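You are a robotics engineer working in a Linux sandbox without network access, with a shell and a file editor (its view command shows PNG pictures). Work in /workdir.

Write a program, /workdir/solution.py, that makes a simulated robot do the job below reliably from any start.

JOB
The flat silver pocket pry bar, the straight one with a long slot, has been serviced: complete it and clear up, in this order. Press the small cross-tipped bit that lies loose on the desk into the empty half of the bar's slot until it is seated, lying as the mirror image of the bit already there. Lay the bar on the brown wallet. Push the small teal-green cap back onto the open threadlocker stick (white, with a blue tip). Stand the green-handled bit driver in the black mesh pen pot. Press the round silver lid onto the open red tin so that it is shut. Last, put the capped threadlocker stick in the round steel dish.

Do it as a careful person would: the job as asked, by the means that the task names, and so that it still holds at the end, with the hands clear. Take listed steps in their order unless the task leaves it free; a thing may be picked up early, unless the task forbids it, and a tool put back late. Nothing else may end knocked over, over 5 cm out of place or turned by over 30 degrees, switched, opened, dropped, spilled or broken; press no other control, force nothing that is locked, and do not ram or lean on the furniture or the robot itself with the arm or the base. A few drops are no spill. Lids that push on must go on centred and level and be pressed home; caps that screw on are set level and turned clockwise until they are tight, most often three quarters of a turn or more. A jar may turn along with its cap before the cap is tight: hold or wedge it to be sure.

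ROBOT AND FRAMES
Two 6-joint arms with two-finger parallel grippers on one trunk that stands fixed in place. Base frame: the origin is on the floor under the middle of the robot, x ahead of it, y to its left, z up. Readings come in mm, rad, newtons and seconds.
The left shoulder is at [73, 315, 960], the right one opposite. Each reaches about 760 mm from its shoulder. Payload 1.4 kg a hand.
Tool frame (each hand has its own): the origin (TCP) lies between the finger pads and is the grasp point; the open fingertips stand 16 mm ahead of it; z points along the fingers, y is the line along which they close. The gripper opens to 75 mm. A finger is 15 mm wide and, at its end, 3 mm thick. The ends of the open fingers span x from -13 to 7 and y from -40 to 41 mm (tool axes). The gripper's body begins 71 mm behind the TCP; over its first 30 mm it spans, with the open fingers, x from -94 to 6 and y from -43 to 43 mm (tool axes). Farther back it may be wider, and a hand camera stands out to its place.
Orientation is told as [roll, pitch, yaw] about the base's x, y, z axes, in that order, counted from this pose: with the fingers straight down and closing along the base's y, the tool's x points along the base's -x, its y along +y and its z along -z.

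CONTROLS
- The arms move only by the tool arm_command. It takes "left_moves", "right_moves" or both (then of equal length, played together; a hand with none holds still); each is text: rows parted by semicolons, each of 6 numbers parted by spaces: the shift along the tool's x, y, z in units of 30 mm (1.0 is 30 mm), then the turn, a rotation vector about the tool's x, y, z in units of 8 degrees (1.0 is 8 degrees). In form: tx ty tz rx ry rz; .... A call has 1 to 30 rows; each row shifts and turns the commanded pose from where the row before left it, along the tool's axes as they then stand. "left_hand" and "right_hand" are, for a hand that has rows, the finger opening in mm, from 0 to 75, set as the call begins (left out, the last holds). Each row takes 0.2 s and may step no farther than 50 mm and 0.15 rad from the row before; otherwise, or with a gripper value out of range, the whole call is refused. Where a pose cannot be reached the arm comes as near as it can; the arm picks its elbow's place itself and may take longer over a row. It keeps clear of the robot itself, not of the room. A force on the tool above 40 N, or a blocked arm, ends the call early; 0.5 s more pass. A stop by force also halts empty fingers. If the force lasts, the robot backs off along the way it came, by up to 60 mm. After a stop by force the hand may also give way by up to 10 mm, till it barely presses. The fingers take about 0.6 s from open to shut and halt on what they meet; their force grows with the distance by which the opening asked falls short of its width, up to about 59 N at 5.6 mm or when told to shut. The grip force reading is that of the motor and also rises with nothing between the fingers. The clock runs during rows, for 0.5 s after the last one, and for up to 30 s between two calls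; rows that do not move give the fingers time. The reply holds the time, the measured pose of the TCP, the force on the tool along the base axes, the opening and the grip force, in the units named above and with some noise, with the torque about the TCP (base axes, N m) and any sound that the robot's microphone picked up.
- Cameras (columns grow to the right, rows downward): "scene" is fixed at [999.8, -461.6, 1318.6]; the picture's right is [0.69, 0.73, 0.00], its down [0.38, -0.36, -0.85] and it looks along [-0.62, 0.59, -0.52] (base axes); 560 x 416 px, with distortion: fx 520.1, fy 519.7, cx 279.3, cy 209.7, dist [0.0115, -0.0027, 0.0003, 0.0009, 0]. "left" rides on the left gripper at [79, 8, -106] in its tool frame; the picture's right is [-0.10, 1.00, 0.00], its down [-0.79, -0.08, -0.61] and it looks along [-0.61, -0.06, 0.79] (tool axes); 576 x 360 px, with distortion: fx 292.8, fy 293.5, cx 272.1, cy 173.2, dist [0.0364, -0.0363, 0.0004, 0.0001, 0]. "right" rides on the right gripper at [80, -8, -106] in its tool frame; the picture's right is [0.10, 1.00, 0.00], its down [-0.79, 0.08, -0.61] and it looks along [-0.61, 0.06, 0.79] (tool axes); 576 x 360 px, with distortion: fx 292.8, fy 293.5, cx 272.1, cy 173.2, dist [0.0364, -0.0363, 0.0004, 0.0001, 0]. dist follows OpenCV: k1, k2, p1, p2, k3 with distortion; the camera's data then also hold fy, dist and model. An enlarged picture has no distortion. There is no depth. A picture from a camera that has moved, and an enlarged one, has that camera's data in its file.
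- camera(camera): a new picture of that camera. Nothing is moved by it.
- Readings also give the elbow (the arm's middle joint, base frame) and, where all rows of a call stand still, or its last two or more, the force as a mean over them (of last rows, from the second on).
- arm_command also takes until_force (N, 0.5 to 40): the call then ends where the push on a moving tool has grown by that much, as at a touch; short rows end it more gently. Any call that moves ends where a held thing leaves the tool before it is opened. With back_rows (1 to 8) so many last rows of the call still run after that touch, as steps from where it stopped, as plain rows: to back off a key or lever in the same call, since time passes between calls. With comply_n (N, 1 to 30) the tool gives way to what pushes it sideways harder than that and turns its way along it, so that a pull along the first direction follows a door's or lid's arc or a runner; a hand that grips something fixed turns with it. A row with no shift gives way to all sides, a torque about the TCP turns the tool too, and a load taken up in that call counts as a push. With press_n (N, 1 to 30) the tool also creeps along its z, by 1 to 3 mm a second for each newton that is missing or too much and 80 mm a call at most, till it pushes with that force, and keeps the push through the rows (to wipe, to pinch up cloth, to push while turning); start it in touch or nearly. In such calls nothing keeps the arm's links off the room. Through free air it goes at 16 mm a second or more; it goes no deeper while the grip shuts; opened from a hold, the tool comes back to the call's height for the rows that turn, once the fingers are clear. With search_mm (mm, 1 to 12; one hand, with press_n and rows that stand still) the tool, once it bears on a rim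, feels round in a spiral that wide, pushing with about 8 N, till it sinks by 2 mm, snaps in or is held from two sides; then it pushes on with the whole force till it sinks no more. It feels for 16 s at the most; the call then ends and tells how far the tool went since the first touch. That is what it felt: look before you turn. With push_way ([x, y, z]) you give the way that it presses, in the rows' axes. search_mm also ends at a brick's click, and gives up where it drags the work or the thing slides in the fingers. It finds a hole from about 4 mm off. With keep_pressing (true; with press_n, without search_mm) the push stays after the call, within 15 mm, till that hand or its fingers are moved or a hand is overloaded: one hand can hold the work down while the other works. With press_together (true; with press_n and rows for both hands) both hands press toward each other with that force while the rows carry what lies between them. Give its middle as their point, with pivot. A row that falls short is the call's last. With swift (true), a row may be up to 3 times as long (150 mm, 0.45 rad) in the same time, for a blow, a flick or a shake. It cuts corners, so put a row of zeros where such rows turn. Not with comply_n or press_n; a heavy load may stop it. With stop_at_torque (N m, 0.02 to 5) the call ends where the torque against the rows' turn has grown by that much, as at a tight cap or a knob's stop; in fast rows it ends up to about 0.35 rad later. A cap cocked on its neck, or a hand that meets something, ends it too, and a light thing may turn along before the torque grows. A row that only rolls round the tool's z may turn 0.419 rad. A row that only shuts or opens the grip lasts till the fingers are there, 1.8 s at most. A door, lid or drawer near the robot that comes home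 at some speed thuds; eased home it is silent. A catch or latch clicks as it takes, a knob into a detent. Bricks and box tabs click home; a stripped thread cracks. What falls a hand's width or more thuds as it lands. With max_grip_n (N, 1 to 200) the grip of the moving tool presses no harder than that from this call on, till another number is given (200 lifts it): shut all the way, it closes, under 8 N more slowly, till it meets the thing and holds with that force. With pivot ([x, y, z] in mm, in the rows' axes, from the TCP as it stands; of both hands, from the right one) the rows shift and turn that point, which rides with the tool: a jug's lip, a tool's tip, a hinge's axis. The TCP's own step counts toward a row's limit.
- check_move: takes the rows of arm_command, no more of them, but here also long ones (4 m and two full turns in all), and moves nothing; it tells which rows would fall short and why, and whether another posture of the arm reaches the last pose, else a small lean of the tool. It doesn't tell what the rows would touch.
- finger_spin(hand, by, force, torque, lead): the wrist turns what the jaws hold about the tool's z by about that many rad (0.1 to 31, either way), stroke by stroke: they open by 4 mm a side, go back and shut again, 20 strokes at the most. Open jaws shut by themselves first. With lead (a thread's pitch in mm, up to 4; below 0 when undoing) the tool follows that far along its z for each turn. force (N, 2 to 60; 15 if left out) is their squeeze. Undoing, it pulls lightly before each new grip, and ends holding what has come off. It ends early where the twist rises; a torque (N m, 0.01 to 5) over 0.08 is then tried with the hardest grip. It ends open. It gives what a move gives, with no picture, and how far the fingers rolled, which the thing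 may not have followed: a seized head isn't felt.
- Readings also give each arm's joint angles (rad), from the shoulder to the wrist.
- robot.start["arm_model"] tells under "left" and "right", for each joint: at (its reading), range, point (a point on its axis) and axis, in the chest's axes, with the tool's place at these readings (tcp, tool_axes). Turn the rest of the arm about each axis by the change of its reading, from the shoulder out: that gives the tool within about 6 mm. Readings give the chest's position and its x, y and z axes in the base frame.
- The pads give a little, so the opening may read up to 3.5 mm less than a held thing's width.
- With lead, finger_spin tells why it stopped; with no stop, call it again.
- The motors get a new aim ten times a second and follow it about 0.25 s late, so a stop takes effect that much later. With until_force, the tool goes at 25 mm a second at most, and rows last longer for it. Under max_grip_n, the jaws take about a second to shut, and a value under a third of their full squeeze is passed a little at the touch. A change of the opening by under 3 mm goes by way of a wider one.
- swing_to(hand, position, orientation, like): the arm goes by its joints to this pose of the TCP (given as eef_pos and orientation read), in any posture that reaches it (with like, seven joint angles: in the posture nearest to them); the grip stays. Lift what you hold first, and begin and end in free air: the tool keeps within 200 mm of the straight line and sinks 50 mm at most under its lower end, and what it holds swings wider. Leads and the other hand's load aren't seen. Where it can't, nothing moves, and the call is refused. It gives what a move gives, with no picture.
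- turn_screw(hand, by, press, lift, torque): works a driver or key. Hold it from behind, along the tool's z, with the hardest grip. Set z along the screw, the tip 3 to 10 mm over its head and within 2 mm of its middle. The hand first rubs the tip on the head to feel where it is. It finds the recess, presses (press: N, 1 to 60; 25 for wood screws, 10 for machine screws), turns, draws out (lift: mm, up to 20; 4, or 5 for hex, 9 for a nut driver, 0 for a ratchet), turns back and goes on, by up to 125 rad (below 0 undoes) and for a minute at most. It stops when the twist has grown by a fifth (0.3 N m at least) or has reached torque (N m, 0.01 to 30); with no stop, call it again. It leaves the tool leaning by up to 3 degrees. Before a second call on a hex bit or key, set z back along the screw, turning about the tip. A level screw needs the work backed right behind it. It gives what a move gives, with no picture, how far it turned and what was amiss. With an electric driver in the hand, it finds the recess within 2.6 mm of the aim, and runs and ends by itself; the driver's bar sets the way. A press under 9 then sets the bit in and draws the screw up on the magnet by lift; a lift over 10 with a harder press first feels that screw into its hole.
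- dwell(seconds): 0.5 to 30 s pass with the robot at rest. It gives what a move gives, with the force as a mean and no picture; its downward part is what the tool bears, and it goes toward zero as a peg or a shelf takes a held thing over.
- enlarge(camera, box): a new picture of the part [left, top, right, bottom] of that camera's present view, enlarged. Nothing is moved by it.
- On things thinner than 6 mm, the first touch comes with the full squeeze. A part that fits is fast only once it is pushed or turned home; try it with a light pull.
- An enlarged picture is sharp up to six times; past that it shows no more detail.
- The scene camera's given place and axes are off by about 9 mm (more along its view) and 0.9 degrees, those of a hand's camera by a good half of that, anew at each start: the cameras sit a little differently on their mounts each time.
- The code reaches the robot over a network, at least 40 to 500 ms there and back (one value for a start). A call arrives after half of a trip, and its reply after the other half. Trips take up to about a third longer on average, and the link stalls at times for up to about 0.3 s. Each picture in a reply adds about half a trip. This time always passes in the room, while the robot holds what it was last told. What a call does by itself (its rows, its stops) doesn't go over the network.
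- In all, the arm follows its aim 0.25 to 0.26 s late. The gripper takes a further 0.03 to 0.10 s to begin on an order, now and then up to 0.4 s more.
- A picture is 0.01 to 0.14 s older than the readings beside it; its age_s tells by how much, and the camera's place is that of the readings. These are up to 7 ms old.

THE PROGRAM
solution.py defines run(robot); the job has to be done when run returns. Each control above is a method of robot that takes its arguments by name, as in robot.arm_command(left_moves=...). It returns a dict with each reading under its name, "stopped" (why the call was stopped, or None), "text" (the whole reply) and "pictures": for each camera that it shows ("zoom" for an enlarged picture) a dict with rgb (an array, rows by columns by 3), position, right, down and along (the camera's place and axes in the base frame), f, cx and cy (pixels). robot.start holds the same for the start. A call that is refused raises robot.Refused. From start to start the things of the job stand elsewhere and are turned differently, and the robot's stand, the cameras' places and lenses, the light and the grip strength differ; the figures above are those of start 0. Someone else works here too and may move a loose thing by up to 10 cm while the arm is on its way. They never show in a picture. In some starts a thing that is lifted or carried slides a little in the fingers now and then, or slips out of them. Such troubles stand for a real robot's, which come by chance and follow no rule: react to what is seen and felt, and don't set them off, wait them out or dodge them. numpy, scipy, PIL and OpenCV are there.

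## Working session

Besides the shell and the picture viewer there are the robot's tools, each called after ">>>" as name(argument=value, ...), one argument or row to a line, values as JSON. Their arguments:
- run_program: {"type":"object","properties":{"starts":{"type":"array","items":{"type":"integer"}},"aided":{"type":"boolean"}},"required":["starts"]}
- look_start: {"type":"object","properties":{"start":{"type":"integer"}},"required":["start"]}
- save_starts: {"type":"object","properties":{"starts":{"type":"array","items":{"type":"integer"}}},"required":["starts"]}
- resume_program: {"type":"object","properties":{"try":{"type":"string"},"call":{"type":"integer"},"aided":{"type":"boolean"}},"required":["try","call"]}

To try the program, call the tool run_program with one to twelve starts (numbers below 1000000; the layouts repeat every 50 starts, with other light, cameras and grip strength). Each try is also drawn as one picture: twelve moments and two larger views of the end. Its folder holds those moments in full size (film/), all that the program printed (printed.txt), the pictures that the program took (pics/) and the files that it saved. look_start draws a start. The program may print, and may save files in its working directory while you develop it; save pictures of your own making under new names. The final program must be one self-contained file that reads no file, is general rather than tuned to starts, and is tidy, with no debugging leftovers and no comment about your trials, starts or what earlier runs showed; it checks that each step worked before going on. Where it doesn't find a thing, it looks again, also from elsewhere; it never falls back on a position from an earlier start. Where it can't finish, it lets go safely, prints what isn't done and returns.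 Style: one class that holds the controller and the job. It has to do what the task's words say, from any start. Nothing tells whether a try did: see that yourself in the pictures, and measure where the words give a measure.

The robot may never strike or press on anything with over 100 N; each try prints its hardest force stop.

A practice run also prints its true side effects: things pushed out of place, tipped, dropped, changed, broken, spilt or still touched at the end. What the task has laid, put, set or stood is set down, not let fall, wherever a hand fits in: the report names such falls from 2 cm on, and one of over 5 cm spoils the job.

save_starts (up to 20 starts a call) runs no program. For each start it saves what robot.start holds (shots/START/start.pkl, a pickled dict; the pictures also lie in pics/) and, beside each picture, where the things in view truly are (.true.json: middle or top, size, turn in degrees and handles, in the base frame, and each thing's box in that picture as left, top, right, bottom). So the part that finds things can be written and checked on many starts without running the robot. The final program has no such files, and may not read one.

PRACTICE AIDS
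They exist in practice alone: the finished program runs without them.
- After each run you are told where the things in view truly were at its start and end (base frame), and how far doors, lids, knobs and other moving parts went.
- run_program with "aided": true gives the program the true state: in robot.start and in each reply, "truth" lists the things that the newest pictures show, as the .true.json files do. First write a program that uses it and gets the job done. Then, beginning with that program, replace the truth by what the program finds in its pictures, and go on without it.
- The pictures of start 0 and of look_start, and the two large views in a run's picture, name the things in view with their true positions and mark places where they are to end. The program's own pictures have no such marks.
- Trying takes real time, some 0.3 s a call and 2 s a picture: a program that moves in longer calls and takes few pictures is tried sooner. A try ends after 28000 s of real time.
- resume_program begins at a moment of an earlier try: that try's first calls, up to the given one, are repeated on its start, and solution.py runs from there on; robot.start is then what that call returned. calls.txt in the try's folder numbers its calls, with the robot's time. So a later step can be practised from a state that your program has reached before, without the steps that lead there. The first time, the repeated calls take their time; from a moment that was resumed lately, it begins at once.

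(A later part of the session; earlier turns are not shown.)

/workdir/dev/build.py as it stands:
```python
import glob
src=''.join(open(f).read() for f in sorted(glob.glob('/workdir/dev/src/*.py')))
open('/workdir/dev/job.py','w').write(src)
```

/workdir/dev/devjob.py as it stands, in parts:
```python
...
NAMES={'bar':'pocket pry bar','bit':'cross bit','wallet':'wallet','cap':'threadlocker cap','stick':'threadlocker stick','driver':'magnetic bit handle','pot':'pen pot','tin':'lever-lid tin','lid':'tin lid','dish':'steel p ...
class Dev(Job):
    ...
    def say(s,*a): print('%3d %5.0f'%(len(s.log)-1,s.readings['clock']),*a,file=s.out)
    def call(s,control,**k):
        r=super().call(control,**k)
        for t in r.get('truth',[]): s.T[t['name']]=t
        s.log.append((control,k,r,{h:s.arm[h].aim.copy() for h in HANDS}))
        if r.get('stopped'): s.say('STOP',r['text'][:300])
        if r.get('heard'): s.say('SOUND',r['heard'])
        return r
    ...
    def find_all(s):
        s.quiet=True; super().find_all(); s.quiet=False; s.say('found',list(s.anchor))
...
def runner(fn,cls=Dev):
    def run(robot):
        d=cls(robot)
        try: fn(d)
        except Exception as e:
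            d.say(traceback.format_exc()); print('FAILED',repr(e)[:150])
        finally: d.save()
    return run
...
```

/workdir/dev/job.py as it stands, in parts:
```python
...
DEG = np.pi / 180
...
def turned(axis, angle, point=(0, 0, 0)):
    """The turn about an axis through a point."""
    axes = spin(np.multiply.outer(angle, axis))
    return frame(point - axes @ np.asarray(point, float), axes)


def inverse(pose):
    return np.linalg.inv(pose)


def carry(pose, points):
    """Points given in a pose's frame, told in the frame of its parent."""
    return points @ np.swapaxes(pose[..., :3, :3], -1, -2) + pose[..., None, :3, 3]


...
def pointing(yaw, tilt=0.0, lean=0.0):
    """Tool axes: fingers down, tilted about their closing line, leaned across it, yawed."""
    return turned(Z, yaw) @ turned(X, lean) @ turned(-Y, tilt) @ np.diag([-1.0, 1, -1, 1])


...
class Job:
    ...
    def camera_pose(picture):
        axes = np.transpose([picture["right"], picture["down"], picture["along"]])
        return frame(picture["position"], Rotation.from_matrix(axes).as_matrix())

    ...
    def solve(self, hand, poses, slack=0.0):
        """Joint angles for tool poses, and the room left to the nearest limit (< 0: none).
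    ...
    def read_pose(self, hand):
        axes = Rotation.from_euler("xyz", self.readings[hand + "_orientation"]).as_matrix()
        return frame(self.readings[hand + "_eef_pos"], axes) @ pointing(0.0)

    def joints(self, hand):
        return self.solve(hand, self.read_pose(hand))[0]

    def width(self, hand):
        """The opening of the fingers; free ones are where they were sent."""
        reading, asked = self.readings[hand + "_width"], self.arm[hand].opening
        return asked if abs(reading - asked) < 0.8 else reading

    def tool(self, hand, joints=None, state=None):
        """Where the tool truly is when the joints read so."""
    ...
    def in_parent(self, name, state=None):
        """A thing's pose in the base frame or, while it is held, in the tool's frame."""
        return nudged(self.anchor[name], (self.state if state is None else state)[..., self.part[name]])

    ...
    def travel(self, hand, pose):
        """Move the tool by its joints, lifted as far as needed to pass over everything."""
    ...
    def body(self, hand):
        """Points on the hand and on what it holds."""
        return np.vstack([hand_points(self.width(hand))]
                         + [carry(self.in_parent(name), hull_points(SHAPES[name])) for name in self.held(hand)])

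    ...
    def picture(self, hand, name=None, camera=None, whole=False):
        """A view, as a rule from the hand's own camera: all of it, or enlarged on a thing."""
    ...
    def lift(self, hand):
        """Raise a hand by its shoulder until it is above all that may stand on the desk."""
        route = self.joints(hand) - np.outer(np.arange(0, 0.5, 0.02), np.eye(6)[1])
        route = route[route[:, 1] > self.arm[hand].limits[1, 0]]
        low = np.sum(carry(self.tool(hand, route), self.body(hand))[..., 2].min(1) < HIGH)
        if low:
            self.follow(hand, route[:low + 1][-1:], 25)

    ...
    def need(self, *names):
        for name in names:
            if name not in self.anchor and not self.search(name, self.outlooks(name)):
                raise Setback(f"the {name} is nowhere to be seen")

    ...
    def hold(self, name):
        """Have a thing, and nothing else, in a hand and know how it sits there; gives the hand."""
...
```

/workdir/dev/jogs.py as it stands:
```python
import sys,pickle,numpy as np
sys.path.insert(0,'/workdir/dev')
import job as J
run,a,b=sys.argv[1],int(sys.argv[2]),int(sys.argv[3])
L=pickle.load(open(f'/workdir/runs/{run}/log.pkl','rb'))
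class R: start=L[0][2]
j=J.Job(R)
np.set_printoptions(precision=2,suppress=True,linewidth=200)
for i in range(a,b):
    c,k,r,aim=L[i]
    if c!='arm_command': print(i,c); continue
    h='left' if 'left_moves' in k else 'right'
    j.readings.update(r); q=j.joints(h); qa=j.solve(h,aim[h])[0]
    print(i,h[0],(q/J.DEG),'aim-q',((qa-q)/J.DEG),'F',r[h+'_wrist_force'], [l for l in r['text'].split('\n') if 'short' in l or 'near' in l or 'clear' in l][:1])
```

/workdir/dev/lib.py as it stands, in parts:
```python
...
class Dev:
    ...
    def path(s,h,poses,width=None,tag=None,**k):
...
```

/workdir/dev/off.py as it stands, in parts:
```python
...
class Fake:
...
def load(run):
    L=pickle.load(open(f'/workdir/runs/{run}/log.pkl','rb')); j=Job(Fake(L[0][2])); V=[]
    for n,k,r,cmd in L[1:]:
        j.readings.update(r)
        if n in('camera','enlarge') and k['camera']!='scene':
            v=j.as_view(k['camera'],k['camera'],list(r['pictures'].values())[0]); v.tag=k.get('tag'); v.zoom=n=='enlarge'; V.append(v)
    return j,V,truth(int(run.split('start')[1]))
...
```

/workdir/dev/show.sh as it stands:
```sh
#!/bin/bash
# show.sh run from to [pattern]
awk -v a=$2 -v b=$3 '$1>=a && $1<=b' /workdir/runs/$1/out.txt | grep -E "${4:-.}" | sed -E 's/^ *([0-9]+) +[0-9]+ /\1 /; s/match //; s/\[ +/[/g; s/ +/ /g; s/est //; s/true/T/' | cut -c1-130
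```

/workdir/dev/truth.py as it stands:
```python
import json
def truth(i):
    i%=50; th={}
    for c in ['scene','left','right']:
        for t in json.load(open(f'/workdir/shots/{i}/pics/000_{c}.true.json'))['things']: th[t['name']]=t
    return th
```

>>> run_program(
  starts=[0,2,6,8],
  aided=true,
)

```text
start 0: the program ran to its end; ended at 654 s after 454 calls; force stops 0; side effects: none; picture: runs/021_start0/film.png
truly, at the start (base frame, mm): pocket pry bar middle [530.0, 460.0, 764.0], turned -47.0 degrees; wallet middle [559.0, 301.0, 769.0], turned 126.0 degrees; threadlocker stick middle [561.0, -23.0, 794.0], turned -52.0 degrees; magnetic bit handle middle [425.0, -75.0, 771.0], turned 25.0 degrees; pen pot middle [684.0, -133.0, 809.0], turned -46.0 degrees; lever-lid tin middle [384.0, 211.0, 789.0], turned -51.0 degrees; steel parts dish middle [691.0, 145.0, 781.0], turned 147.0 degrees; vernier calliper middle [124.0, 693.0, 763.0], turned -45.0 degrees; calliper slide middle [99.0, 734.0, 764.0], slid to -0.0 (shut 0.0, open 100.0); pry bar cover plate middle [522.0, 468.0, 768.0], turned -47.0 degrees; flat bit middle [523.0, 468.0, 766.0], turned -47.0 degrees; polishing cloth middle [353.0, 892.0, 761.0]; cross bit middle [459.0, 332.0, 763.0], turned -45.0 degrees; bunch of keys middle [629.0, 615.0, 763.0], turned -15.0 degrees; kitchen scale middle [109.0, 964.0, 769.0], turned -43.0 degrees; tin lid middle [276.0, 177.0, 764.0], turned -45.0 degrees
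truly, at the end (base frame, mm): pocket pry bar middle [559.0, 302.0, 782.0], turned -54.0 degrees; wallet middle [559.0, 301.0, 769.0], turned 126.0 degrees; threadlocker stick middle [689.0, 147.0, 808.0], turned -32.0 degrees; magnetic bit handle middle [681.0, -131.0, 825.0], turned 128.0 degrees; pen pot middle [684.0, -133.0, 809.0], turned -46.0 degrees; lever-lid tin middle [383.0, 213.0, 789.0], turned -52.0 degrees; steel parts dish middle [691.0, 145.0, 781.0], turned 147.0 degrees; pry bar cover plate middle [552.0, 312.0, 786.0], turned -54.0 degrees; flat bit middle [552.0, 311.0, 784.0], turned -54.0 degrees; tin lid middle [383.0, 213.0, 817.0], turned 15.0 degrees; bunch of keys middle [629.0, 615.0, 763.0], turned -15.0 degrees; cross bit middle [573.0, 283.0, 784.0], turned -54.0 degrees; vernier calliper middle [124.0, 693.0, 763.0], turned -45.0 degrees; calliper slide middle [99.0, 734.0, 764.0], slid to -0.0 (shut 0.0, open 100.0); coin middle [686.0, 693.0, 761.0], turned -45.0 degrees; wristwatch middle [743.0, 474.0, 765.0], turned -48.0 degrees
truly, parts that move: calliper slide slides from 0 (shut) to 100 (open) mm: -0 at the start, -0 to -0 on the way, -0 at the end
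the cap caught on the stick's tip
the cap caught on the stick's tip
the cap caught on the stick's tip
the cap caught on the stick's tip
the cap caught on the stick's tip
the cap caught on the stick's tip
the driver is not where it was
All done.

start 2: the program ran to its end; ended at 368 s after 209 calls; force stops 0; side effects: none; picture: runs/021_start2/film.png
truly, at the start (base frame, mm): pocket pry bar middle [618.0, 250.0, 764.0], turned -92.0 degrees; wallet middle [487.0, 106.0, 769.0], turned -87.0 degrees; threadlocker stick middle [393.0, 24.0, 794.0], turned -92.0 degrees; magnetic bit handle middle [232.0, 65.0, 771.0], turned -80.0 degrees; pen pot middle [339.0, -214.0, 809.0], turned -104.0 degrees; lever-lid tin middle [352.0, 125.0, 789.0], turned 130.0 degrees; steel parts dish middle [609.0, -93.0, 781.0], turned 95.0 degrees; tin lid middle [320.0, 230.0, 764.0], turned -90.0 degrees; left cross screw middle [526.0, -314.0, 777.0], turned -84.0 degrees; right cross screw middle [529.0, -338.0, 777.0], turned -84.0 degrees; cross bit middle [477.0, 210.0, 763.0], turned -90.0 degrees; screw test block middle [530.0, -350.0, 770.0], turned -84.0 degrees; threadlocker cap middle [397.0, -100.0, 772.0], turned -90.0 degrees; pry bar cover plate middle [618.0, 262.0, 768.0], turned -92.0 degrees; flat bit middle [618.0, 261.0, 766.0], turned -92.0 degrees; marker pen middle [590.0, -450.0, 769.0], turned 2.0 degrees
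truly, at the end (base frame, mm): pocket pry bar middle [571.0, 254.0, 764.0], turned -91.0 degrees; wallet middle [487.0, 106.0, 769.0], turned -87.0 degrees; threadlocker stick middle [393.0, 24.0, 794.0], turned -92.0 degrees; magnetic bit handle middle [232.0, 65.0, 771.0], turned -80.0 degrees; pen pot middle [339.0, -214.0, 809.0], turned -104.0 degrees; lever-lid tin middle [352.0, 125.0, 789.0], turned 130.0 degrees; steel parts dish middle [609.0, -93.0, 781.0], turned 95.0 degrees; right slotted screw middle [534.0, -386.0, 777.0], turned -84.0 degrees; left slotted screw middle [531.0, -362.0, 777.0], turned -84.0 degrees; screw test block middle [530.0, -350.0, 770.0], turned -84.0 degrees; right cross screw middle [529.0, -338.0, 777.0], turned -84.0 degrees; pencil middle [580.0, -485.0, 764.0], turned -4.0 degrees; left cross screw middle [526.0, -314.0, 777.0], turned -84.0 degrees; marker pen middle [590.0, -450.0, 769.0], turned 2.0 degrees; vernier calliper middle [495.0, 702.0, 763.0], turned -90.0 degrees; tin lid middle [320.0, 230.0, 764.0], turned -90.0 degrees
truly, parts that move: calliper slide slides from 0 (shut) to 100 (open) mm: -0 at the start, -0 to -0 on the way, -0 at the end
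the bar is not where it was
the bar is not where it was
the bar is not where it was
the left arm was stopped: stopped in row 4 (left hand): the arm was blocked; the commanded pose is now the measured one
the left arm was stopped: stopped in row 13 (left hand): the arm was blocked (hand on something outside); the commanded pose is now the measured one
the bit cannot be taken to the bar as it is held
the bar is not where it was
Not done: press the bit into the bar; lay the bar on the wallet; cap the stick; stand the driver in the pot; shut the tin; put the stick in the dish

start 6: the program ran to its end; ended at 350 s after 241 calls; force stops 0; side effects: none; picture: runs/021_start6/film.png
truly, at the start (base frame, mm): pocket pry bar middle [601.0, 300.0, 764.0], turned -92.0 degrees; wallet middle [524.0, 115.0, 769.0], turned -126.0 degrees; threadlocker stick middle [402.0, -15.0, 794.0], turned -95.0 degrees; magnetic bit handle middle [258.0, 53.0, 771.0], turned -68.0 degrees; pen pot middle [441.0, -260.0, 809.0], turned 34.0 degrees; lever-lid tin middle [378.0, 83.0, 789.0], turned 71.0 degrees; steel parts dish middle [543.0, -81.0, 781.0], turned -15.0 degrees; tin lid middle [370.0, 280.0, 764.0], turned -90.0 degrees; cross bit middle [461.0, 260.0, 763.0], turned -90.0 degrees; right cross screw middle [579.0, -288.0, 777.0], turned -84.0 degrees; left cross screw middle [576.0, -264.0, 777.0], turned -84.0 degrees; left slotted screw middle [581.0, -312.0, 777.0], turned -84.0 degrees; screw test block middle [580.0, -300.0, 770.0], turned -84.0 degrees; right slotted screw middle [584.0, -336.0, 777.0], turned -84.0 degrees; pry bar cover plate middle [601.0, 312.0, 768.0], turned -92.0 degrees; flat bit middle [601.0, 311.0, 766.0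], turned -92.0 degrees
truly, at the end (base frame, mm): pocket pry bar middle [525.0, 113.0, 782.0], turned -127.0 degrees; wallet middle [524.0, 115.0, 769.0], turned -126.0 degrees; threadlocker stick middle [402.0, -14.0, 794.0], turned -95.0 degrees; magnetic bit handle middle [258.0, 53.0, 771.0], turned -68.0 degrees; pen pot middle [378.0, -335.0, 809.0], turned 33.0 degrees; lever-lid tin middle [378.0, 83.0, 789.0], turned 71.0 degrees; steel parts dish middle [543.0, -81.0, 781.0], turned -15.0 degrees; threadlocker cap middle [402.0, -14.0, 827.0], turned 152.0 degrees; tin lid middle [370.0, 280.0, 764.0], turned -90.0 degrees; cross bit middle [511.0, 94.0, 785.0], turned -127.0 degrees; flat bit middle [532.0, 122.0, 784.0], turned -127.0 degrees; pry bar cover plate middle [532.0, 123.0, 786.0], turned -127.0 degrees
the right arm did not get where it was sent
the right arm did not get where it was sent
the right arm did not get where it was sent
the right arm did not get where it was sent
the right arm did not get where it was sent
the right arm did not get where it was sent
the right arm did not get where it was sent
Not done: stand the driver in the pot; shut the tin; put the stick in the dish

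start 8: the program ran to its end; ended at 416 s after 302 calls; force stops 0; side effects: none; picture: runs/021_start8/film.png
truly, at the start (base frame, mm): pocket pry bar middle [494.0, 282.0, 764.0], turned -47.0 degrees; wallet middle [535.0, 121.0, 769.0], turned 139.0 degrees; threadlocker stick middle [429.0, 7.0, 794.0], turned 7.0 degrees; magnetic bit handle middle [516.0, -202.0, 771.0], turned 71.0 degrees; pen pot middle [786.0, -260.0, 809.0], turned 79.0 degrees; lever-lid tin middle [325.0, -13.0, 789.0], turned 88.0 degrees; steel parts dish middle [721.0, 40.0, 781.0], turned -108.0 degrees; socket-end screw middle [453.0, 327.0, 767.0], turned -47.0 degrees; notch screw middle [470.0, 309.0, 767.0], turned -47.0 degrees; pry bar cover plate middle [486.0, 291.0, 768.0], turned -47.0 degrees; flat bit middle [487.0, 290.0, 766.0], turned -47.0 degrees; tip-end screw middle [527.0, 246.0, 767.0], turned -47.0 degrees; cross bit middle [423.0, 154.0, 763.0], turned -45.0 degrees; tin lid middle [346.0, 106.0, 764.0], turned -45.0 degrees; threadlocker cap middle [585.0, -122.0, 772.0], turned -45.0 degrees; bunch of keys middle [700.0, 544.0, 763.0], turned -15.0 degrees
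truly, at the end (base frame, mm): pocket pry bar middle [536.0, 124.0, 782.0], turned -41.0 degrees; wallet middle [535.0, 121.0, 769.0], turned 139.0 degrees; threadlocker stick middle [689.0, 41.0, 808.0], turned 37.0 degrees; magnetic bit handle middle [775.0, -263.0, 823.0], turned 23.0 degrees; pen pot middle [786.0, -260.0, 809.0], turned 80.0 degrees; lever-lid tin middle [325.0, -13.0, 789.0], turned 88.0 degrees; steel parts dish middle [721.0, 40.0, 781.0], turned -108.0 degrees; vernier calliper middle [88.0, 515.0, 763.0], turned -45.0 degrees; calliper slide middle [63.0, 557.0, 764.0], slid to -0.0 (shut 0.0, open 100.0); polishing cloth middle [424.0, 821.0, 761.0]; bunch of keys middle [700.0, 544.0, 763.0], turned -15.0 degrees; notch screw middle [509.0, 148.0, 785.0], turned -41.0 degrees; pry bar cover plate middle [527.0, 131.0, 786.0], turned -41.0 degrees; flat bit middle [528.0, 131.0, 784.0], turned -41.0 degrees; kitchen scale middle [73.0, 787.0, 769.0], turned -43.0 degrees
truly, parts that move: calliper slide slides from 0 (shut) to 100 (open) mm: -0 at the start, -0 to -0 on the way, -0 at the end; kitchen scale tare button slides from 0 (shut) to 2 (open) mm: -0 at the start, -0 to -0 on the way, -0 at the end
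All done.
```

```bash
cd /workdir; grep -hE "STEP|SETB|SEARCH|PLAN|RAKE" runs/021_start2/out.txt | cut -c1-120; dev/show.sh 021_start2 44 75 | grep -v "F \[" | cut -c1-105 | tail -14; echo; grep -hE "STEP|SETB|SEARCH|PLAN" runs/021_start6/out.txt | cut -c1-100 | tail -11
```

```text
 30    57 STEP seat_bit
 30    57 RAKE bar [618 250 764] -92 0
 43    80 PLAN bit left tilt 0 [-6.  0. 16.] 5.3s 
 86   141 SETBACK Setback('the bar is not where it was')
 87   146 SEARCH bar 
106   183 SETBACK Setback('the bar is not where it was')
107   187 SEARCH bar 
122   218 SETBACK Setback('the bar is not where it was')
123   223 SEARCH bar 
185   328 SETBACK Setback('the left arm was stopped: stopped in row 4 (left hand): the arm was blocked; the commanded po
189   337 SETBACK Setback('the left arm was stopped: stopped in row 13 (left hand): the arm was blocked (hand on somethi
202   353 SETBACK Setback('the bit cannot be taken to the bar as it is held')
203   355 RAKE bar [571 254 764] -91 0
206   360 SETBACK Setback('the bar is not where it was')
59 l f1385 bit sc0.67 q0.78 sh0.92 su2 [487.8 199.4 763.2] 90 0 T [477 210 763] -90 0
60 TAKE bit width 6.2 [-6.4 3.4 17.1]
62 l f1253 bit sc0.54 q0.63 sh0.54 su0 [493.5 199.3 776.8] 90 2 T [483 210 777] -89 1
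62 l f1253 bit sc0.51 q0.63 sh0.54 su0 [493.5 199.4 776.6] 90 2 T [483 210 777] -89 1
64 l f1350 bit sc0.50 q0.68 sh0.55 su0 [582.9 217.3 800.3] 88 9 T [566 227 802] -92 8
64 l f1350 bit sc0.52 q0.69 sh0.54 su0 [582.9 217.5 800.3] 88 9 T [566 227 802] -92 8
65 l f664 bar sc0.33 q0.32 sh0.36 su24 [582.6 241.7 763.5] -91 0 T [570 254 764] -92 0
65 l f664 bar sc0.65 q0.92 sh0.31 su9 [590.9 245.9 763.5] -92 0 T [570 254 764] -92 0
66 settle 1 from [8.1 5.2 -22.4] to [0.8 1. 0.8] b [-0.3 1.3 -0.9]
67 l f1442 bit sc0.63 q0.64 sh0.53 su0 [590. 221.8 778.1] 88 8 T [561 232 775] -91 7
67 l f1442 bit sc0.63 q0.65 sh0.53 su0 [589.9 221.5 779. ] 89 8 T [561 232 775] -91 7
68 l f664 bar sc0.20 q0.36 sh0.20 su1 [591.1 246.1 763.5] -91 0 T [570 254 764] -92 0
68 l f664 bar sc0.78 q0.81 sh0.24 su4 [598.8 245.9 763.5] -92 0 T [570 254 764] -92 0
75 settle 7 from [8.7 0.9 1.2] to [9.5 0.1 4.8] b [1.5 1.2 0.2]

194   304 SETBACK Setback('the right arm did not get where it was sent')
196   306 PLAN driver right tilt 10 [-48.   0.  19.] 0.8s 
209   320 SETBACK Setback('the right arm did not get where it was sent')
211   322 PLAN driver right tilt 10 [-48.   0.  19.] 0.8s 
216   327 SETBACK Setback('the right arm did not get where it was sent')
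218   329 PLAN driver right tilt 10 [-48.   0.  19.] 0.8s 
223   334 SETBACK Setback('the right arm did not get where it was sent')
225   336 PLAN driver right tilt 10 [-48.   0.  19.] 0.8s 
230   341 SETBACK Setback('the right arm did not get where it was sent')
232   343 PLAN driver right tilt 10 [-48.   0.  19.] 0.8s 
236   348 SETBACK Setback('the right arm did not get where it was sent')
```

```bash
cd /workdir; python dev/jogs.py 021_start2 52 87 | grep -v enlarge | cut -c1-125; dev/show.sh 021_start2 76 86 | cut -c1-105; python dev/jogs.py 021_start6 188 197 | cut -c1-125;  python dev/jogs.py 021_start6 212 219 | cut -c1-125
```

```text
52 l [ 7.33 52.5  76.31 59.81 89.91 93.24] aim-q [ 0.2   0.58  0.63 -0.56 -0.22  0.4 ] F [0.3, 1.1, 1.8] []
53 l [ 7.33 52.46 76.7  59.42 90.19 94.08] aim-q [ 0.2  -0.07 -0.11  0.27 -0.01  0.22] F [0.7, 0.4, -0.4] []
54 l [ 7.36 52.36 76.47 59.92 90.19 94.  ] aim-q [ 0.17 -0.14  0.03 -0.16 -0.11  0.38] F [0.0, 1.9, -0.2] []
55 l [ 7.36 52.31 76.87 58.94 90.3  93.55] aim-q [ 0.16 -0.03 -0.32  0.32  0.06  0.21] F [-2.9, 1.4, -0.8] []
56 l [ 7.47 52.13 77.75 57.38 90.34 93.65] aim-q [ 0.05  0.16  0.09 -0.15 -0.11  0.25] F [2.7, -0.1, 0.9] []
57 l [ 7.47 52.14 77.72 57.41 90.51 93.67] aim-q [ 0.16 -0.04  0.87 -1.13  0.41  0.33] F [0.9, 0.7, 2.1] []
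58 l [ 7.35 52.02 77.86 57.17 90.46 93.72] aim-q [ 0.27  0.1  -0.54  0.12 -0.02  0.3 ] F [5.9, -1.3, -1.5] []
60 l [ 7.44 52.14 77.57 57.28 90.46 93.81] aim-q [ 0.18 -0.02 -0.25  0.01 -0.01  0.2 ] F [-0.6, 0.8, 0.2] []
61 l [ 7.45 51.08 76.11 59.74 90.45 93.93] aim-q [ 0.11 -1.14 -0.18  0.12 -0.06  0.18] F [0.3, -0.1, -2.5] []
63 l [ 4.13 66.2  42.08 71.84 90.   88.35] aim-q [-0.27 -0.33  2.27 -1.2  -0.19 -0.12] F [9.8, -1.0, 1.3] []
66 l [ 3.69 71.85 36.1  72.97 90.14 88.48] aim-q [-0.22  0.55  0.42 -0.19  0.18 -0.13] F [3.0, -0.8, 2.2] []
69 l [ 3.55 77.62 26.64 77.87 90.07 88.12] aim-q [-0.09 -1.58  2.28 -1.17  0.39  0.04] F [6.3, -0.9, 0.7] []
70 l [ 3.63 75.03 28.15 76.6  89.99 88.14] aim-q [-0.03  1.3  -1.86  1.83  0.01  0.3 ] F [2.5, 0.0, -0.1] []
71 l [ 3.64 73.98 32.82 74.92 90.34 88.27] aim-q [-0.06  0.36 -1.46  0.38  0.1   0.16] F [-10.1, 1.9, -1.1] []
72 l [ 3.58 73.56 33.17 74.37 90.42 89.07] aim-q [-0.    0.34  0.19 -0.32 -0.04 -0.18] F [4.4, -0.9, -0.7] []
73 l [ 3.64 72.88 34.82 73.74 89.91 89.06] aim-q [-0.05  1.1  -0.69  0.36  0.2   0.07] F [-4.3, 0.1, 1.7] []
74 l [ 3.63 72.91 34.77 73.93 90.05 88.3 ] aim-q [-0.04  0.99  0.59 -0.42  0.37  0.17] F [-2.9, -0.5, 2.5] []
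75 l [ 3.59 72.48 35.62 73.22 90.04 88.26] aim-q [-0.    1.42 -0.44  0.19  0.44  0.14] F [0.5, 0.1, 2.9] []
78 l [ 3.71 77.75 27.55 78.03 90.08 88.51] aim-q [ 0.08 -0.08  1.27 -0.19  0.75  0.35] F [11.0, 0.9, 1.4] []
79 l [ 3.74 80.95 22.5  81.75 90.76 88.6 ] aim-q [-0.03 -2.77  2.7  -1.91  0.02  0.05] F [9.4, -1.0, -2.8] []
80 l [ 3.61 79.26 21.8  81.   90.74 88.54] aim-q [ 0.1   1.54 -3.08  2.49  0.18  0.09] F [5.4, -1.8, -1.9] []
81 l [ 3.6  76.06 25.35 79.56 90.42 88.51] aim-q [ 0.14  3.63 -3.15  1.79 -0.01  0.13] F [-10.5, 0.3, 6.4] []
82 l [ 3.54 72.46 29.15 77.08 89.85 88.45] aim-q [ 0.2   4.63 -0.56  0.61  0.5   0.19] F [-10.8, 0.6, 9.0] []
83 l [ 3.41 70.09 33.4  76.25 89.47 88.43] aim-q [ 0.34  4.01  2.37 -3.04  0.84  0.23] F [-12.7, 2.5, 11.3] []
84 l [ 3.18 67.64 39.37 74.35 88.83 88.34] aim-q [ 0.6   4.45  1.37 -4.69  1.26  0.32] F [-13.1, 2.0, 12.2] []
76 l f1442 bit sc0.62 q0.67 sh0.53 su0 [588.8 222.5 773.7] 88 8 T [558 233 771] -92 6
76 l f1442 bit sc0.64 q0.57 sh0.54 su1 [588.5 222. 775.5] 89 9 T [558 233 771] -92 6
77 l f672 bar sc0.89 q0.89 sh0.29 su22 [599.7 245.6 763.5] -92 0 T [570 254 764] -92 0
84 settle 7 from [11.3 -0.4 5.3] to [18.6 -1.3 -21.2] b [2. 1.3 -0.1]
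85 l f1442 bit sc0.64 q0.67 sh0.53 su0 [578. 223.3 796.9] 89 7 T [508 236 763] -91 3
85 l f1442 bit sc0.65 q0.75 sh0.51 su0 [577.9 223.5 797. ] 89 6 T [508 236 763] -91 3
86 l f708 bar sc0.17 q0.28 sh0.49 su3 [599.8 244.9 763.5] -91 0 T [570 254 764] -92 0
86 l f708 bar sc0.23 q0.28 sh0.61 su47 [622.5 254.5 763.5] -103 0 T [570 254 764] -92 0
86 SETBACK Setback('the bar is not where it was')
188 r [ 74.97  55.47  55.62  71.27  97.45 -33.94] aim-q [ 1.39 -9.1   1.95 -1.8   0.21 -1.31] F [0.2, -0.5, 1.8] ["right hand
189 swing_to
190 r [ 74.88  55.36  55.84  71.02  97.48 -33.92] aim-q [ 0.09  0.11 -0.2   0.24 -0.03 -0.02] F [-0.3, 0.4, -0.6] []
191 r [ 74.98  55.41  55.98  70.88  97.44 -34.33] aim-q [ 2.01  2.12  2.85 -3.26 -0.27 -5.08] F [0.4, 1.7, 1.0] ["right hand 
192 enlarge
193 r [ 75.02  55.46  56.08  71.04  97.49 -33.66] aim-q [ 2.09  4.61  6.21 -8.97 -0.33 -5.79] F [0.4, -2.3, 1.2] ["right hand
194 swing_to
195 r [ 75.08  55.47  56.29  70.74  97.59 -33.72] aim-q [ 1.6  -8.97  1.81 -1.7   0.08 -2.  ] F [1.8, 2.6, 0.3] ["right hand 
196 swing_to
212 r [ 75.22  55.31  56.17  72.31  97.49 -32.35] aim-q [-0.    0.1  -0.15  0.03  0.   -0.01] F [0.6, 0.0, 0.6] []
213 r [ 75.24  55.4   56.01  72.39  97.49 -32.32] aim-q [ 1.64  2.68  2.05 -4.64 -0.95 -7.26] F [0.8, 3.9, -0.1] ["right hand
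214 enlarge
215 r [ 75.18  55.38  56.26  72.68  97.44 -32.12] aim-q [  1.75   4.74   5.94 -10.52  -0.89  -7.45] F [0.1, -1.5, -0.8] ["rig
216 swing_to
217 r [ 75.22  55.46  56.18  72.69  97.44 -32.08] aim-q [ 1.68 -8.99  2.03 -1.98 -0.52 -2.08] F [0.6, 4.3, 0.6] ["right hand 
218 swing_to
```

```bash
cd /workdir; python - <<'E'
import pickle,numpy as np
np.set_printoptions(precision=1,suppress=True,linewidth=200)
L=pickle.load(open('runs/021_start2/log.pkl','rb'))
for i in (61,63,64,66,67,69,70,71,75,76,78,79,80,81,82,83,84,85):
    r=L[i][2]; print(i,np.degrees(r['left_joint angles']),r['left_eef_pos'],r['left_elbow'],[t['centre'] for t in r.get('truth',[]) if t['name']=='cross bit'], r['clock'])
print(L[84][2]['text'][:500])
L=pickle.load(open('runs/021_start6/log.pkl','rb'))
print(L[188][2]['text'][:900])
E
```

```text
61 [ 7.4 51.   0.  76.2 59.7 90.5 93.9] [481.5, 202.0, 786.2] [283.5, 269.4, 1127.7] [[483.0, 210.0, 777.0]] 111.2
63 [ 4.1 66.1  0.  42.4 71.7 90.  88.3] [566.6, 219.4, 806.2] [320.7, 283.1, 1066.9] [[569.0, 227.0, 805.0]] 114.3Traceback (most recent call last):
  File "<stdin>", line 5, in <module>
KeyError: 'left_joint angles'
```

```bash
cd /workdir; python - <<'E'
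import pickle,numpy as np
np.set_printoptions(precision=1,suppress=True,linewidth=200)
L=pickle.load(open('runs/021_start2/log.pkl','rb'))
for i in (61,62,63,64,65,66,67,68,69,70,71,75,76,78,79,80,81,82,83,84,85):
    r=L[i][2]; print(i,np.degrees(r.get('left_joint angles',[0])),r.get('left_eef_pos'),r.get('left_elbow'),[t['centre'] for t in r.get('truth',[]) if t['name']=='cross bit'], r.get('clock'))
print(L[84][2]['text'][:200])
L=pickle.load(open('runs/021_start6/log.pkl','rb'))
print(L[188][2]['text'][:900])
E
```

```text
61 [ 7.4 51.   0.  76.2 59.7 90.5 93.9] [481.5, 202.0, 786.2] [283.5, 269.4, 1127.7] [[483.0, 210.0, 777.0]] 111.2
62 [0.] None None [[483.0, 210.0, 777.0]] None
63 [ 4.1 66.1  0.  42.4 71.7 90.  88.3] [566.6, 219.4, 806.2] [320.7, 283.1, 1066.9] [[569.0, 227.0, 805.0]] 114.3
64 [0.] None None [[566.0, 227.0, 802.0]] None
65 [0.] None None [[559.0, 227.0, 796.0]] None
66 [ 3.6 71.8  0.  36.2 72.9 90.1 88.5] [573.4, 223.3, 783.3] [330.1, 287.0, 1042.7] [[561.0, 232.0, 775.0]] 117.4
67 [0.] None None [[561.0, 232.0, 775.0]] None
68 [0.] None None [[561.0, 232.0, 775.0]] None
69 [ 3.6 77.4  0.  27.2 77.5 90.1 88.1] [575.9, 224.2, 774.1] [335.0, 280.7, 1018.8] [[556.0, 232.0, 771.0]] 120.9
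70 [ 3.6 74.7  0.  28.8 76.2 90.  88.2] [582.8, 222.8, 790.3] [334.0, 281.4, 1032.5] [[540.0, 233.0, 774.0]] 122.3
71 [ 3.6 73.8  0.  33.3 74.6 90.4 88.2] [573.2, 224.3, 778.9] [331.1, 282.6, 1034.4] [[542.0, 234.0, 765.0]] 123.7
75 [ 3.6 72.4  0.  35.9 73.  90.1 88.3] [572.5, 224.0, 780.0] [327.9, 283.9, 1039.7] [[558.0, 233.0, 771.0]] 129.3
76 [0.] None None [[558.0, 233.0, 771.0]] None
78 [ 3.7 77.8  0.  27.5 78.1 90.1 88.5] [571.0, 223.1, 769.2] [339.3, 279.2, 1013.6] [[556.0, 233.0, 771.0]] 132.3
79 [ 3.7 80.5  0.  23.5 81.2 90.7 88.5] [566.1, 225.1, 762.9] [340.1, 281.4, 1001.6] [[551.0, 235.0, 776.0]] 133.7
80 [ 3.6 79.3  0.  21.8 81.  90.7 88.5] [577.8, 225.5, 780.3] [339.4, 281.9, 1009.7] [[545.0, 236.0, 791.0]] 135.1
81 [ 3.6 76.3  0.  24.8 79.9 90.4 88.5] [579.2, 224.6, 793.2] [335.6, 283.9, 1021.4] [[503.0, 237.0, 763.0]] 136.8
82 [ 3.5 72.4  0.  29.3 76.9 89.9 88.4] [584.2, 223.1, 808.7] [332.7, 281.7, 1039.0] [[507.0, 237.0, 763.0]] 138.2
83 [ 3.4 70.   0.  33.5 76.2 89.5 88.4] [576.6, 223.7, 811.1] [327.6, 285.5, 1051.9] [[507.0, 237.0, 763.0]] 139.8
84 [ 3.2 67.4  0.  39.9 74.  88.9 88.4] [565.5, 224.6, 806.7] [321.8, 285.9, 1062.3] [[508.0, 236.0, 763.0]] 141.2
85 [0.] None None [[508.0, 236.0, 763.0]] None
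clock: 141.2
left_eef_pos: [565.5, 224.6, 806.7]
left_orientation: [0.023, 0.021, 1.487]
left_wrist_force: [-13.1, 2.0, 12.2]
left_torque: [0.12, -0.07, 0.1]
left_width: 6.2
left_grasp_force: 25.0
lef
clock: 298.0
left_eef_pos: [344.9, 497.0, 950.7]
left_orientation: [0.015, -0.218, 0.593]
left_wrist_force: [0.6, 1.1, 0.2]
left_torque: [-0.03, 0.04, -0.04]
left_width: 36.4
left_grasp_force: 0.0
left_joint angles: [-0.597, 0.253, 0.0, 1.641, 1.03, 1.587, -0.003]
left_elbow: [129.4, 348.7, 1216.4]
right_eef_pos: [218.8, 114.5, 843.5]
right_orientation: [-0.085, 0.107, 1.899]
right_wrist_force: [0.2, -0.5, 1.8]
right_torque: [0.02, -0.04, -0.03]
right_width: 46.3
right_grasp_force: 0.0
right_joint angles: [1.309, 0.967, 0.0, 0.97, 1.244, 1.702, -0.592]
right_elbow: [119.3, -71.9, 1107.0]
right hand out of reach, approached as far as the arm can: row 1 (row 1: the arm would meet the robot's body; short by 10.0 mm and 0.035 rad)
right joints allow a turn about the tool's z of: [2.793, 0.0]
chest position: [0.0, 0.1, 960.0]
chest axes: [[1.0, 0.0, 0.0], [0.0, 1.0, 0.0], [0.0, 0.0, 1.0]]
```

```bash
cd /workdir/dev; cat > phys.py <<'E'
from off import *
L=pickle.load(open('/workdir/runs/021_start2/log.pkl','rb')); j=Job(Fake(L[0][2]))
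st=pickle.load(open('/workdir/runs/021_start2/ck_seat_bit.pkl','rb'))['state']; print('off',st[:6]/DEG,'flex',st[6:12]/DEG,'foot',st[12:15],st[15:18]/DEG)
for i in range(59,86):
    c,k,r,aim=L[i]; j.readings.update(r); t=[t for t in r.get('truth',[]) if t['name']=='cross bit']
    if not t: continue
    t=t[0]
    P=j.read_pose('left') if c=='arm_command' else j.camera_pose(r['pictures']['zoom'])@inverse(j.arm['left'].mount)
    T=turned(-Y,t['tilt']*DEG)@pointing(90*DEG); T[:3,3]=np.array(t['centre'])-T[:3,:3]@[-6.4,0,13.9]
    q=j.solve('left',P)[0]; p=j.solve('left',T)[0]
    print(i,c[:3],'read',(q/DEG)[1:4].round(1),'phys',(p/DEG)[1:4].round(1),'true-read',(T-P)[[0,2],3].round(),t['tilt'],round((q[1:4].sum()-p[1:4].sum())/DEG,1),r.get('left_wrist_force',''))
E
python phys.py
```

```text
off [ 0.11 -0.92  0.23 -8.29 -0.29  3.92] flex [ 0.   -0.08  0.04 -0.1   0.03  0.  ] foot [-19.38  -4.54   2.67] [0.21 0.9  0.  ]
59 enl read [52.2 77.6 57.3] phys [44.5 90.6 44.9] true-read [-2.  5.] 0 7.0 
60 arm read [52.1 77.6 57.3] phys [44.4 90.7 43.9] true-read [1. 5.] 1 8.0 [-0.6, 0.8, 0.2]
61 arm read [51.1 76.1 59.7] phys [43.2 89.2 46.6] true-read [1. 5.] 1 7.9 [0.3, -0.1, -2.5]
62 enl read [51.1 76.  59.8] phys [43.2 89.2 46.6] true-read [1. 5.] 1 7.9 
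63 arm read [66.2 42.1 71.8] phys [51.8 67.3 51.9] true-read [ 0. 13.] 9 9.1 [9.8, -1.0, 1.3]
64 enl read [66.3 42.1 71.9] phys [52.4 66.9 52.8] true-read [-2. 10.] 8 8.3 
65 enl read [66.4 42.2 72. ] phys [52.1 68.7 52.3] true-read [-7.  6.] 7 7.6 
66 arm read [71.9 36.1 73. ] phys [54.3 69.6 49.2] true-read [-14.   5.] 7 7.9 [3.0, -0.8, 2.2]
67 enl read [72.2 35.4 73.3] phys [54.3 69.6 49.2] true-read [-15.   5.] 7 7.9 
68 enl read [72.2 35.4 73.4] phys [54.3 69.6 49.2] true-read [-15.   5.] 7 7.9 
69 arm read [77.6 26.6 77.9] phys [53.4 72.2 47.4] true-read [-22.  11.] 7 9.1 [6.3, -0.9, 0.7]
70 arm read [75.  28.1 76.6] phys [49.5 78.8 44.7] true-read [-44.  -3.] 7 6.8 [2.5, 0.0, -0.1]
71 arm read [74.  32.8 74.9] phys [53.7 72.8 49.5] true-read [-32.  -0.] 4 5.7 [-10.1, 1.9, -1.1]
72 arm read [73.6 33.2 74.4] phys [54.3 70.1 49.6] true-read [-21.   5.] 6 7.1 [4.4, -0.9, -0.7]
73 arm read [72.9 34.8 73.7] phys [54.7 69.6 49.7] true-read [-18.   5.] 6 7.4 [-4.3, 0.1, 1.7]
74 arm read [72.9 34.8 73.9] phys [55.8 67.5 51.8] true-read [-16.   5.] 5 6.6 [-2.9, -0.5, 2.5]
75 arm read [72.5 35.6 73.2] phys [54.9 69.2 49.9] true-read [-16.   5.] 6 7.3 [0.5, 0.1, 2.9]
76 enl read [72.8 35.1 73.5] phys [54.9 69.2 49.9] true-read [-16.   5.] 6 7.3 
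77 enl read [72.8 35.1 73.5] phys [54.9 69.2 49.9] true-read [-16.   5.] 6 7.4 
78 arm read [77.7 27.5 78. ] phys [54.4 70.1 49.4] true-read [-16.  16.] 6 9.3 [11.0, 0.9, 1.4]
79 arm read [81.  22.5 81.7] phys [51.8 74.1 47.1] true-read [-17.  27.] 7 12.2 [9.4, -1.0, -2.8]
80 arm read [79.3 21.8 81. ] phys [46.3 81.1 42.6] true-read [-35.  24.] 10 12.0 [5.4, -1.8, -1.9]
81 arm read [76.1 25.4 79.6] phys [47.3 85.3 45.4] true-read [-77. -16.] 2 3.0 [-10.5, 0.3, 6.4]
82 arm read [72.5 29.2 77.1] phys [49.  82.  47.9] true-read [-77. -32.] 1 -0.3 [-10.8, 0.6, 9.0]
83 arm read [70.1 33.4 76.3] phys [48.1 83.8 46.1] true-read [-70. -34.] 2 1.7 [-12.7, 2.5, 11.3]
84 arm read [67.6 39.4 74.3] phys [47.5 85.1 44.5] true-read [-58. -30.] 3 4.3 [-13.1, 2.0, 12.2]
85 enl read [67.9 39.4 74.8] phys [47.5 85.1 44.5] true-read [-56. -27.] 3 5.1 
```

```bash
cd /workdir; cat > solution.py <<'E'
import sys; sys.path.insert(0,'/workdir/dev')
from devjob import *
def fn(d):
    d.find_all(); name='lid'; d.need(name,'tin'); hand=d.hold(name); out=[]; rng=np.random.default_rng(1); arm=d.arm[hand]
    o=carry(d.in_parent(name),np.array([0,0,3.5]))[0]; d.lift(hand)
    while len(out)<70:
        az=rng.uniform(-35,35)*DEG; r=rng.uniform(230,740); z=rng.uniform(885,1000) if len(out)%2 else 890
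        pose=pointing(az+rng.normal()*35*DEG,rng.choice([0,0,10,20,40,60,85])*DEG,rng.normal()*5*DEG); pose[:3,3]=[60+r*np.cos(az),arm.points[0,1]+r*np.sin(az),z]
        q,room=d.solve(hand,pose)
        if room<0.03 or carry(pose,d.body(hand))[:,2].min()<865 or pose[0,3]<280: continue
        if q[2]>60*DEG and rng.random()<.5: continue
        try: d.travel(hand,d.tool(hand,q))
        except Setback as e: d.say(e); continue
        t0=dict(d.T[NAMES[name]]); d.call('dwell',seconds=2.0)
        out.append((d.joints(hand),d.read_pose(hand),t0,dict(d.T[NAMES[name]]),d.tool(hand),d.width(hand)))
        if len(out)%10==0: d.picture(hand)
    pickle.dump((hand,o,out),open('held.pkl','wb'))
run=runner(fn)
E
```

```text
(no output)
```

>>> run_program(
  starts=[2,6],
  aided=true,
)

```text
start 2: the program ran to its end; ended at 523 s after 190 calls; force stops 0; side effects: lever tin/cap is still touched; picture: runs/022_start2/film.png
truly, at the start (base frame, mm): pocket pry bar middle [618.0, 250.0, 764.0], turned -92.0 degrees; wallet middle [487.0, 106.0, 769.0], turned -87.0 degrees; threadlocker stick middle [393.0, 24.0, 794.0], turned -92.0 degrees; magnetic bit handle middle [232.0, 65.0, 771.0], turned -80.0 degrees; pen pot middle [339.0, -214.0, 809.0], turned -104.0 degrees; lever-lid tin middle [352.0, 125.0, 789.0], turned 130.0 degrees; steel parts dish middle [609.0, -93.0, 781.0], turned 95.0 degrees; tin lid middle [320.0, 230.0, 764.0], turned -90.0 degrees; left cross screw middle [526.0, -314.0, 777.0], turned -84.0 degrees; right cross screw middle [529.0, -338.0, 777.0], turned -84.0 degrees; cross bit middle [477.0, 210.0, 763.0], turned -90.0 degrees; screw test block middle [530.0, -350.0, 770.0], turned -84.0 degrees;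 threadlocker cap middle [397.0, -100.0, 772.0], turned -90.0 degrees; pry bar cover plate middle [618.0, 262.0, 768.0], turned -92.0 degrees; flat bit middle [618.0, 261.0, 766.0], turned -92.0 degrees; marker pen middle [590.0, -450.0, 769.0], turned 2.0 degrees
truly, at the end (base frame, mm): pocket pry bar middle [618.0, 250.0, 764.0], turned -92.0 degrees; wallet middle [487.0, 106.0, 769.0], turned -87.0 degrees; threadlocker stick middle [393.0, 24.0, 794.0], turned -92.0 degrees; magnetic bit handle middle [232.0, 65.0, 771.0], turned -80.0 degrees; pen pot middle [339.0, -214.0, 809.0], turned -104.0 degrees; lever-lid tin middle [352.0, 125.0, 789.0], turned 130.0 degrees; steel parts dish middle [609.0, -93.0, 781.0], turned 95.0 degrees; tin lid middle [577.0, 492.0, 1024.0], turned -85.0 degrees; right slotted screw middle [534.0, -386.0, 777.0], turned -84.0 degrees; left slotted screw middle [531.0, -362.0, 777.0], turned -84.0 degrees; pencil middle [580.0, -485.0, 764.0], turned -4.0 degrees; screw test block middle [530.0, -350.0, 770.0], turned -84.0 degrees; right cross screw middle [529.0, -338.0, 777.0], turned -84.0 degrees; left cross screw middle [526.0, -314.0, 777.0], turned -84.0 degrees; marker pen middle [590.0, -450.0, 769.0], turned 2.0 degrees; vernier calliper middle [495.0, 702.0, 763.0], turned -90.0 degrees
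truly, parts that move: calliper slide slides from 0 (shut) to 100 (open) mm: -0 at the start, -0 to -0 on the way, -0 at the end

start 6: the program ran to its end; ended at 569 s after 196 calls; force stops 0; side effects: lever tin/cap is still touched; picture: runs/022_start6/film.png
truly, at the start (base frame, mm): pocket pry bar middle [601.0, 300.0, 764.0], turned -92.0 degrees; wallet middle [524.0, 115.0, 769.0], turned -126.0 degrees; threadlocker stick middle [402.0, -15.0, 794.0], turned -95.0 degrees; magnetic bit handle middle [258.0, 53.0, 771.0], turned -68.0 degrees; pen pot middle [441.0, -260.0, 809.0], turned 34.0 degrees; lever-lid tin middle [378.0, 83.0, 789.0], turned 71.0 degrees; steel parts dish middle [543.0, -81.0, 781.0], turned -15.0 degrees; tin lid middle [370.0, 280.0, 764.0], turned -90.0 degrees; cross bit middle [461.0, 260.0, 763.0], turned -90.0 degrees; right cross screw middle [579.0, -288.0, 777.0], turned -84.0 degrees; left cross screw middle [576.0, -264.0, 777.0], turned -84.0 degrees; left slotted screw middle [581.0, -312.0, 777.0], turned -84.0 degrees; screw test block middle [580.0, -300.0, 770.0], turned -84.0 degrees; right slotted screw middle [584.0, -336.0, 777.0], turned -84.0 degrees; pry bar cover plate middle [601.0, 312.0, 768.0], turned -92.0 degrees; flat bit middle [601.0, 311.0, 766.0], turned -92.0 degrees
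truly, at the end (base frame, mm): pocket pry bar middle [601.0, 300.0, 764.0], turned -92.0 degrees; wallet middle [524.0, 115.0, 769.0], turned -126.0 degrees; threadlocker stick middle [402.0, -15.0, 794.0], turned -95.0 degrees; magnetic bit handle middle [258.0, 53.0, 771.0], turned -68.0 degrees; pen pot middle [441.0, -260.0, 809.0], turned 34.0 degrees; lever-lid tin middle [378.0, 83.0, 789.0], turned 71.0 degrees; steel parts dish middle [543.0, -81.0, 781.0], turned -15.0 degrees; tin lid middle [363.0, 474.0, 945.0], turned -86.0 degrees; cross bit middle [461.0, 260.0, 763.0], turned -90.0 degrees; right slotted screw middle [584.0, -336.0, 777.0], turned -84.0 degrees; left slotted screw middle [581.0, -312.0, 777.0], turned -84.0 degrees; pencil middle [630.0, -435.0, 764.0], turned -4.0 degrees; screw test block middle [580.0, -300.0, 770.0], turned -84.0 degrees; right cross screw middle [579.0, -288.0, 777.0], turned -84.0 degrees; pry bar cover plate middle [601.0, 312.0, 768.0], turned -92.0 degrees; flat bit middle [601.0, 311.0, 766.0], turned -92.0 degrees
truly, parts that move: calliper slide slides from 0 (shut) to 100 (open) mm: -0 at the start, -0 to -0 on the way, -0 at the end
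```

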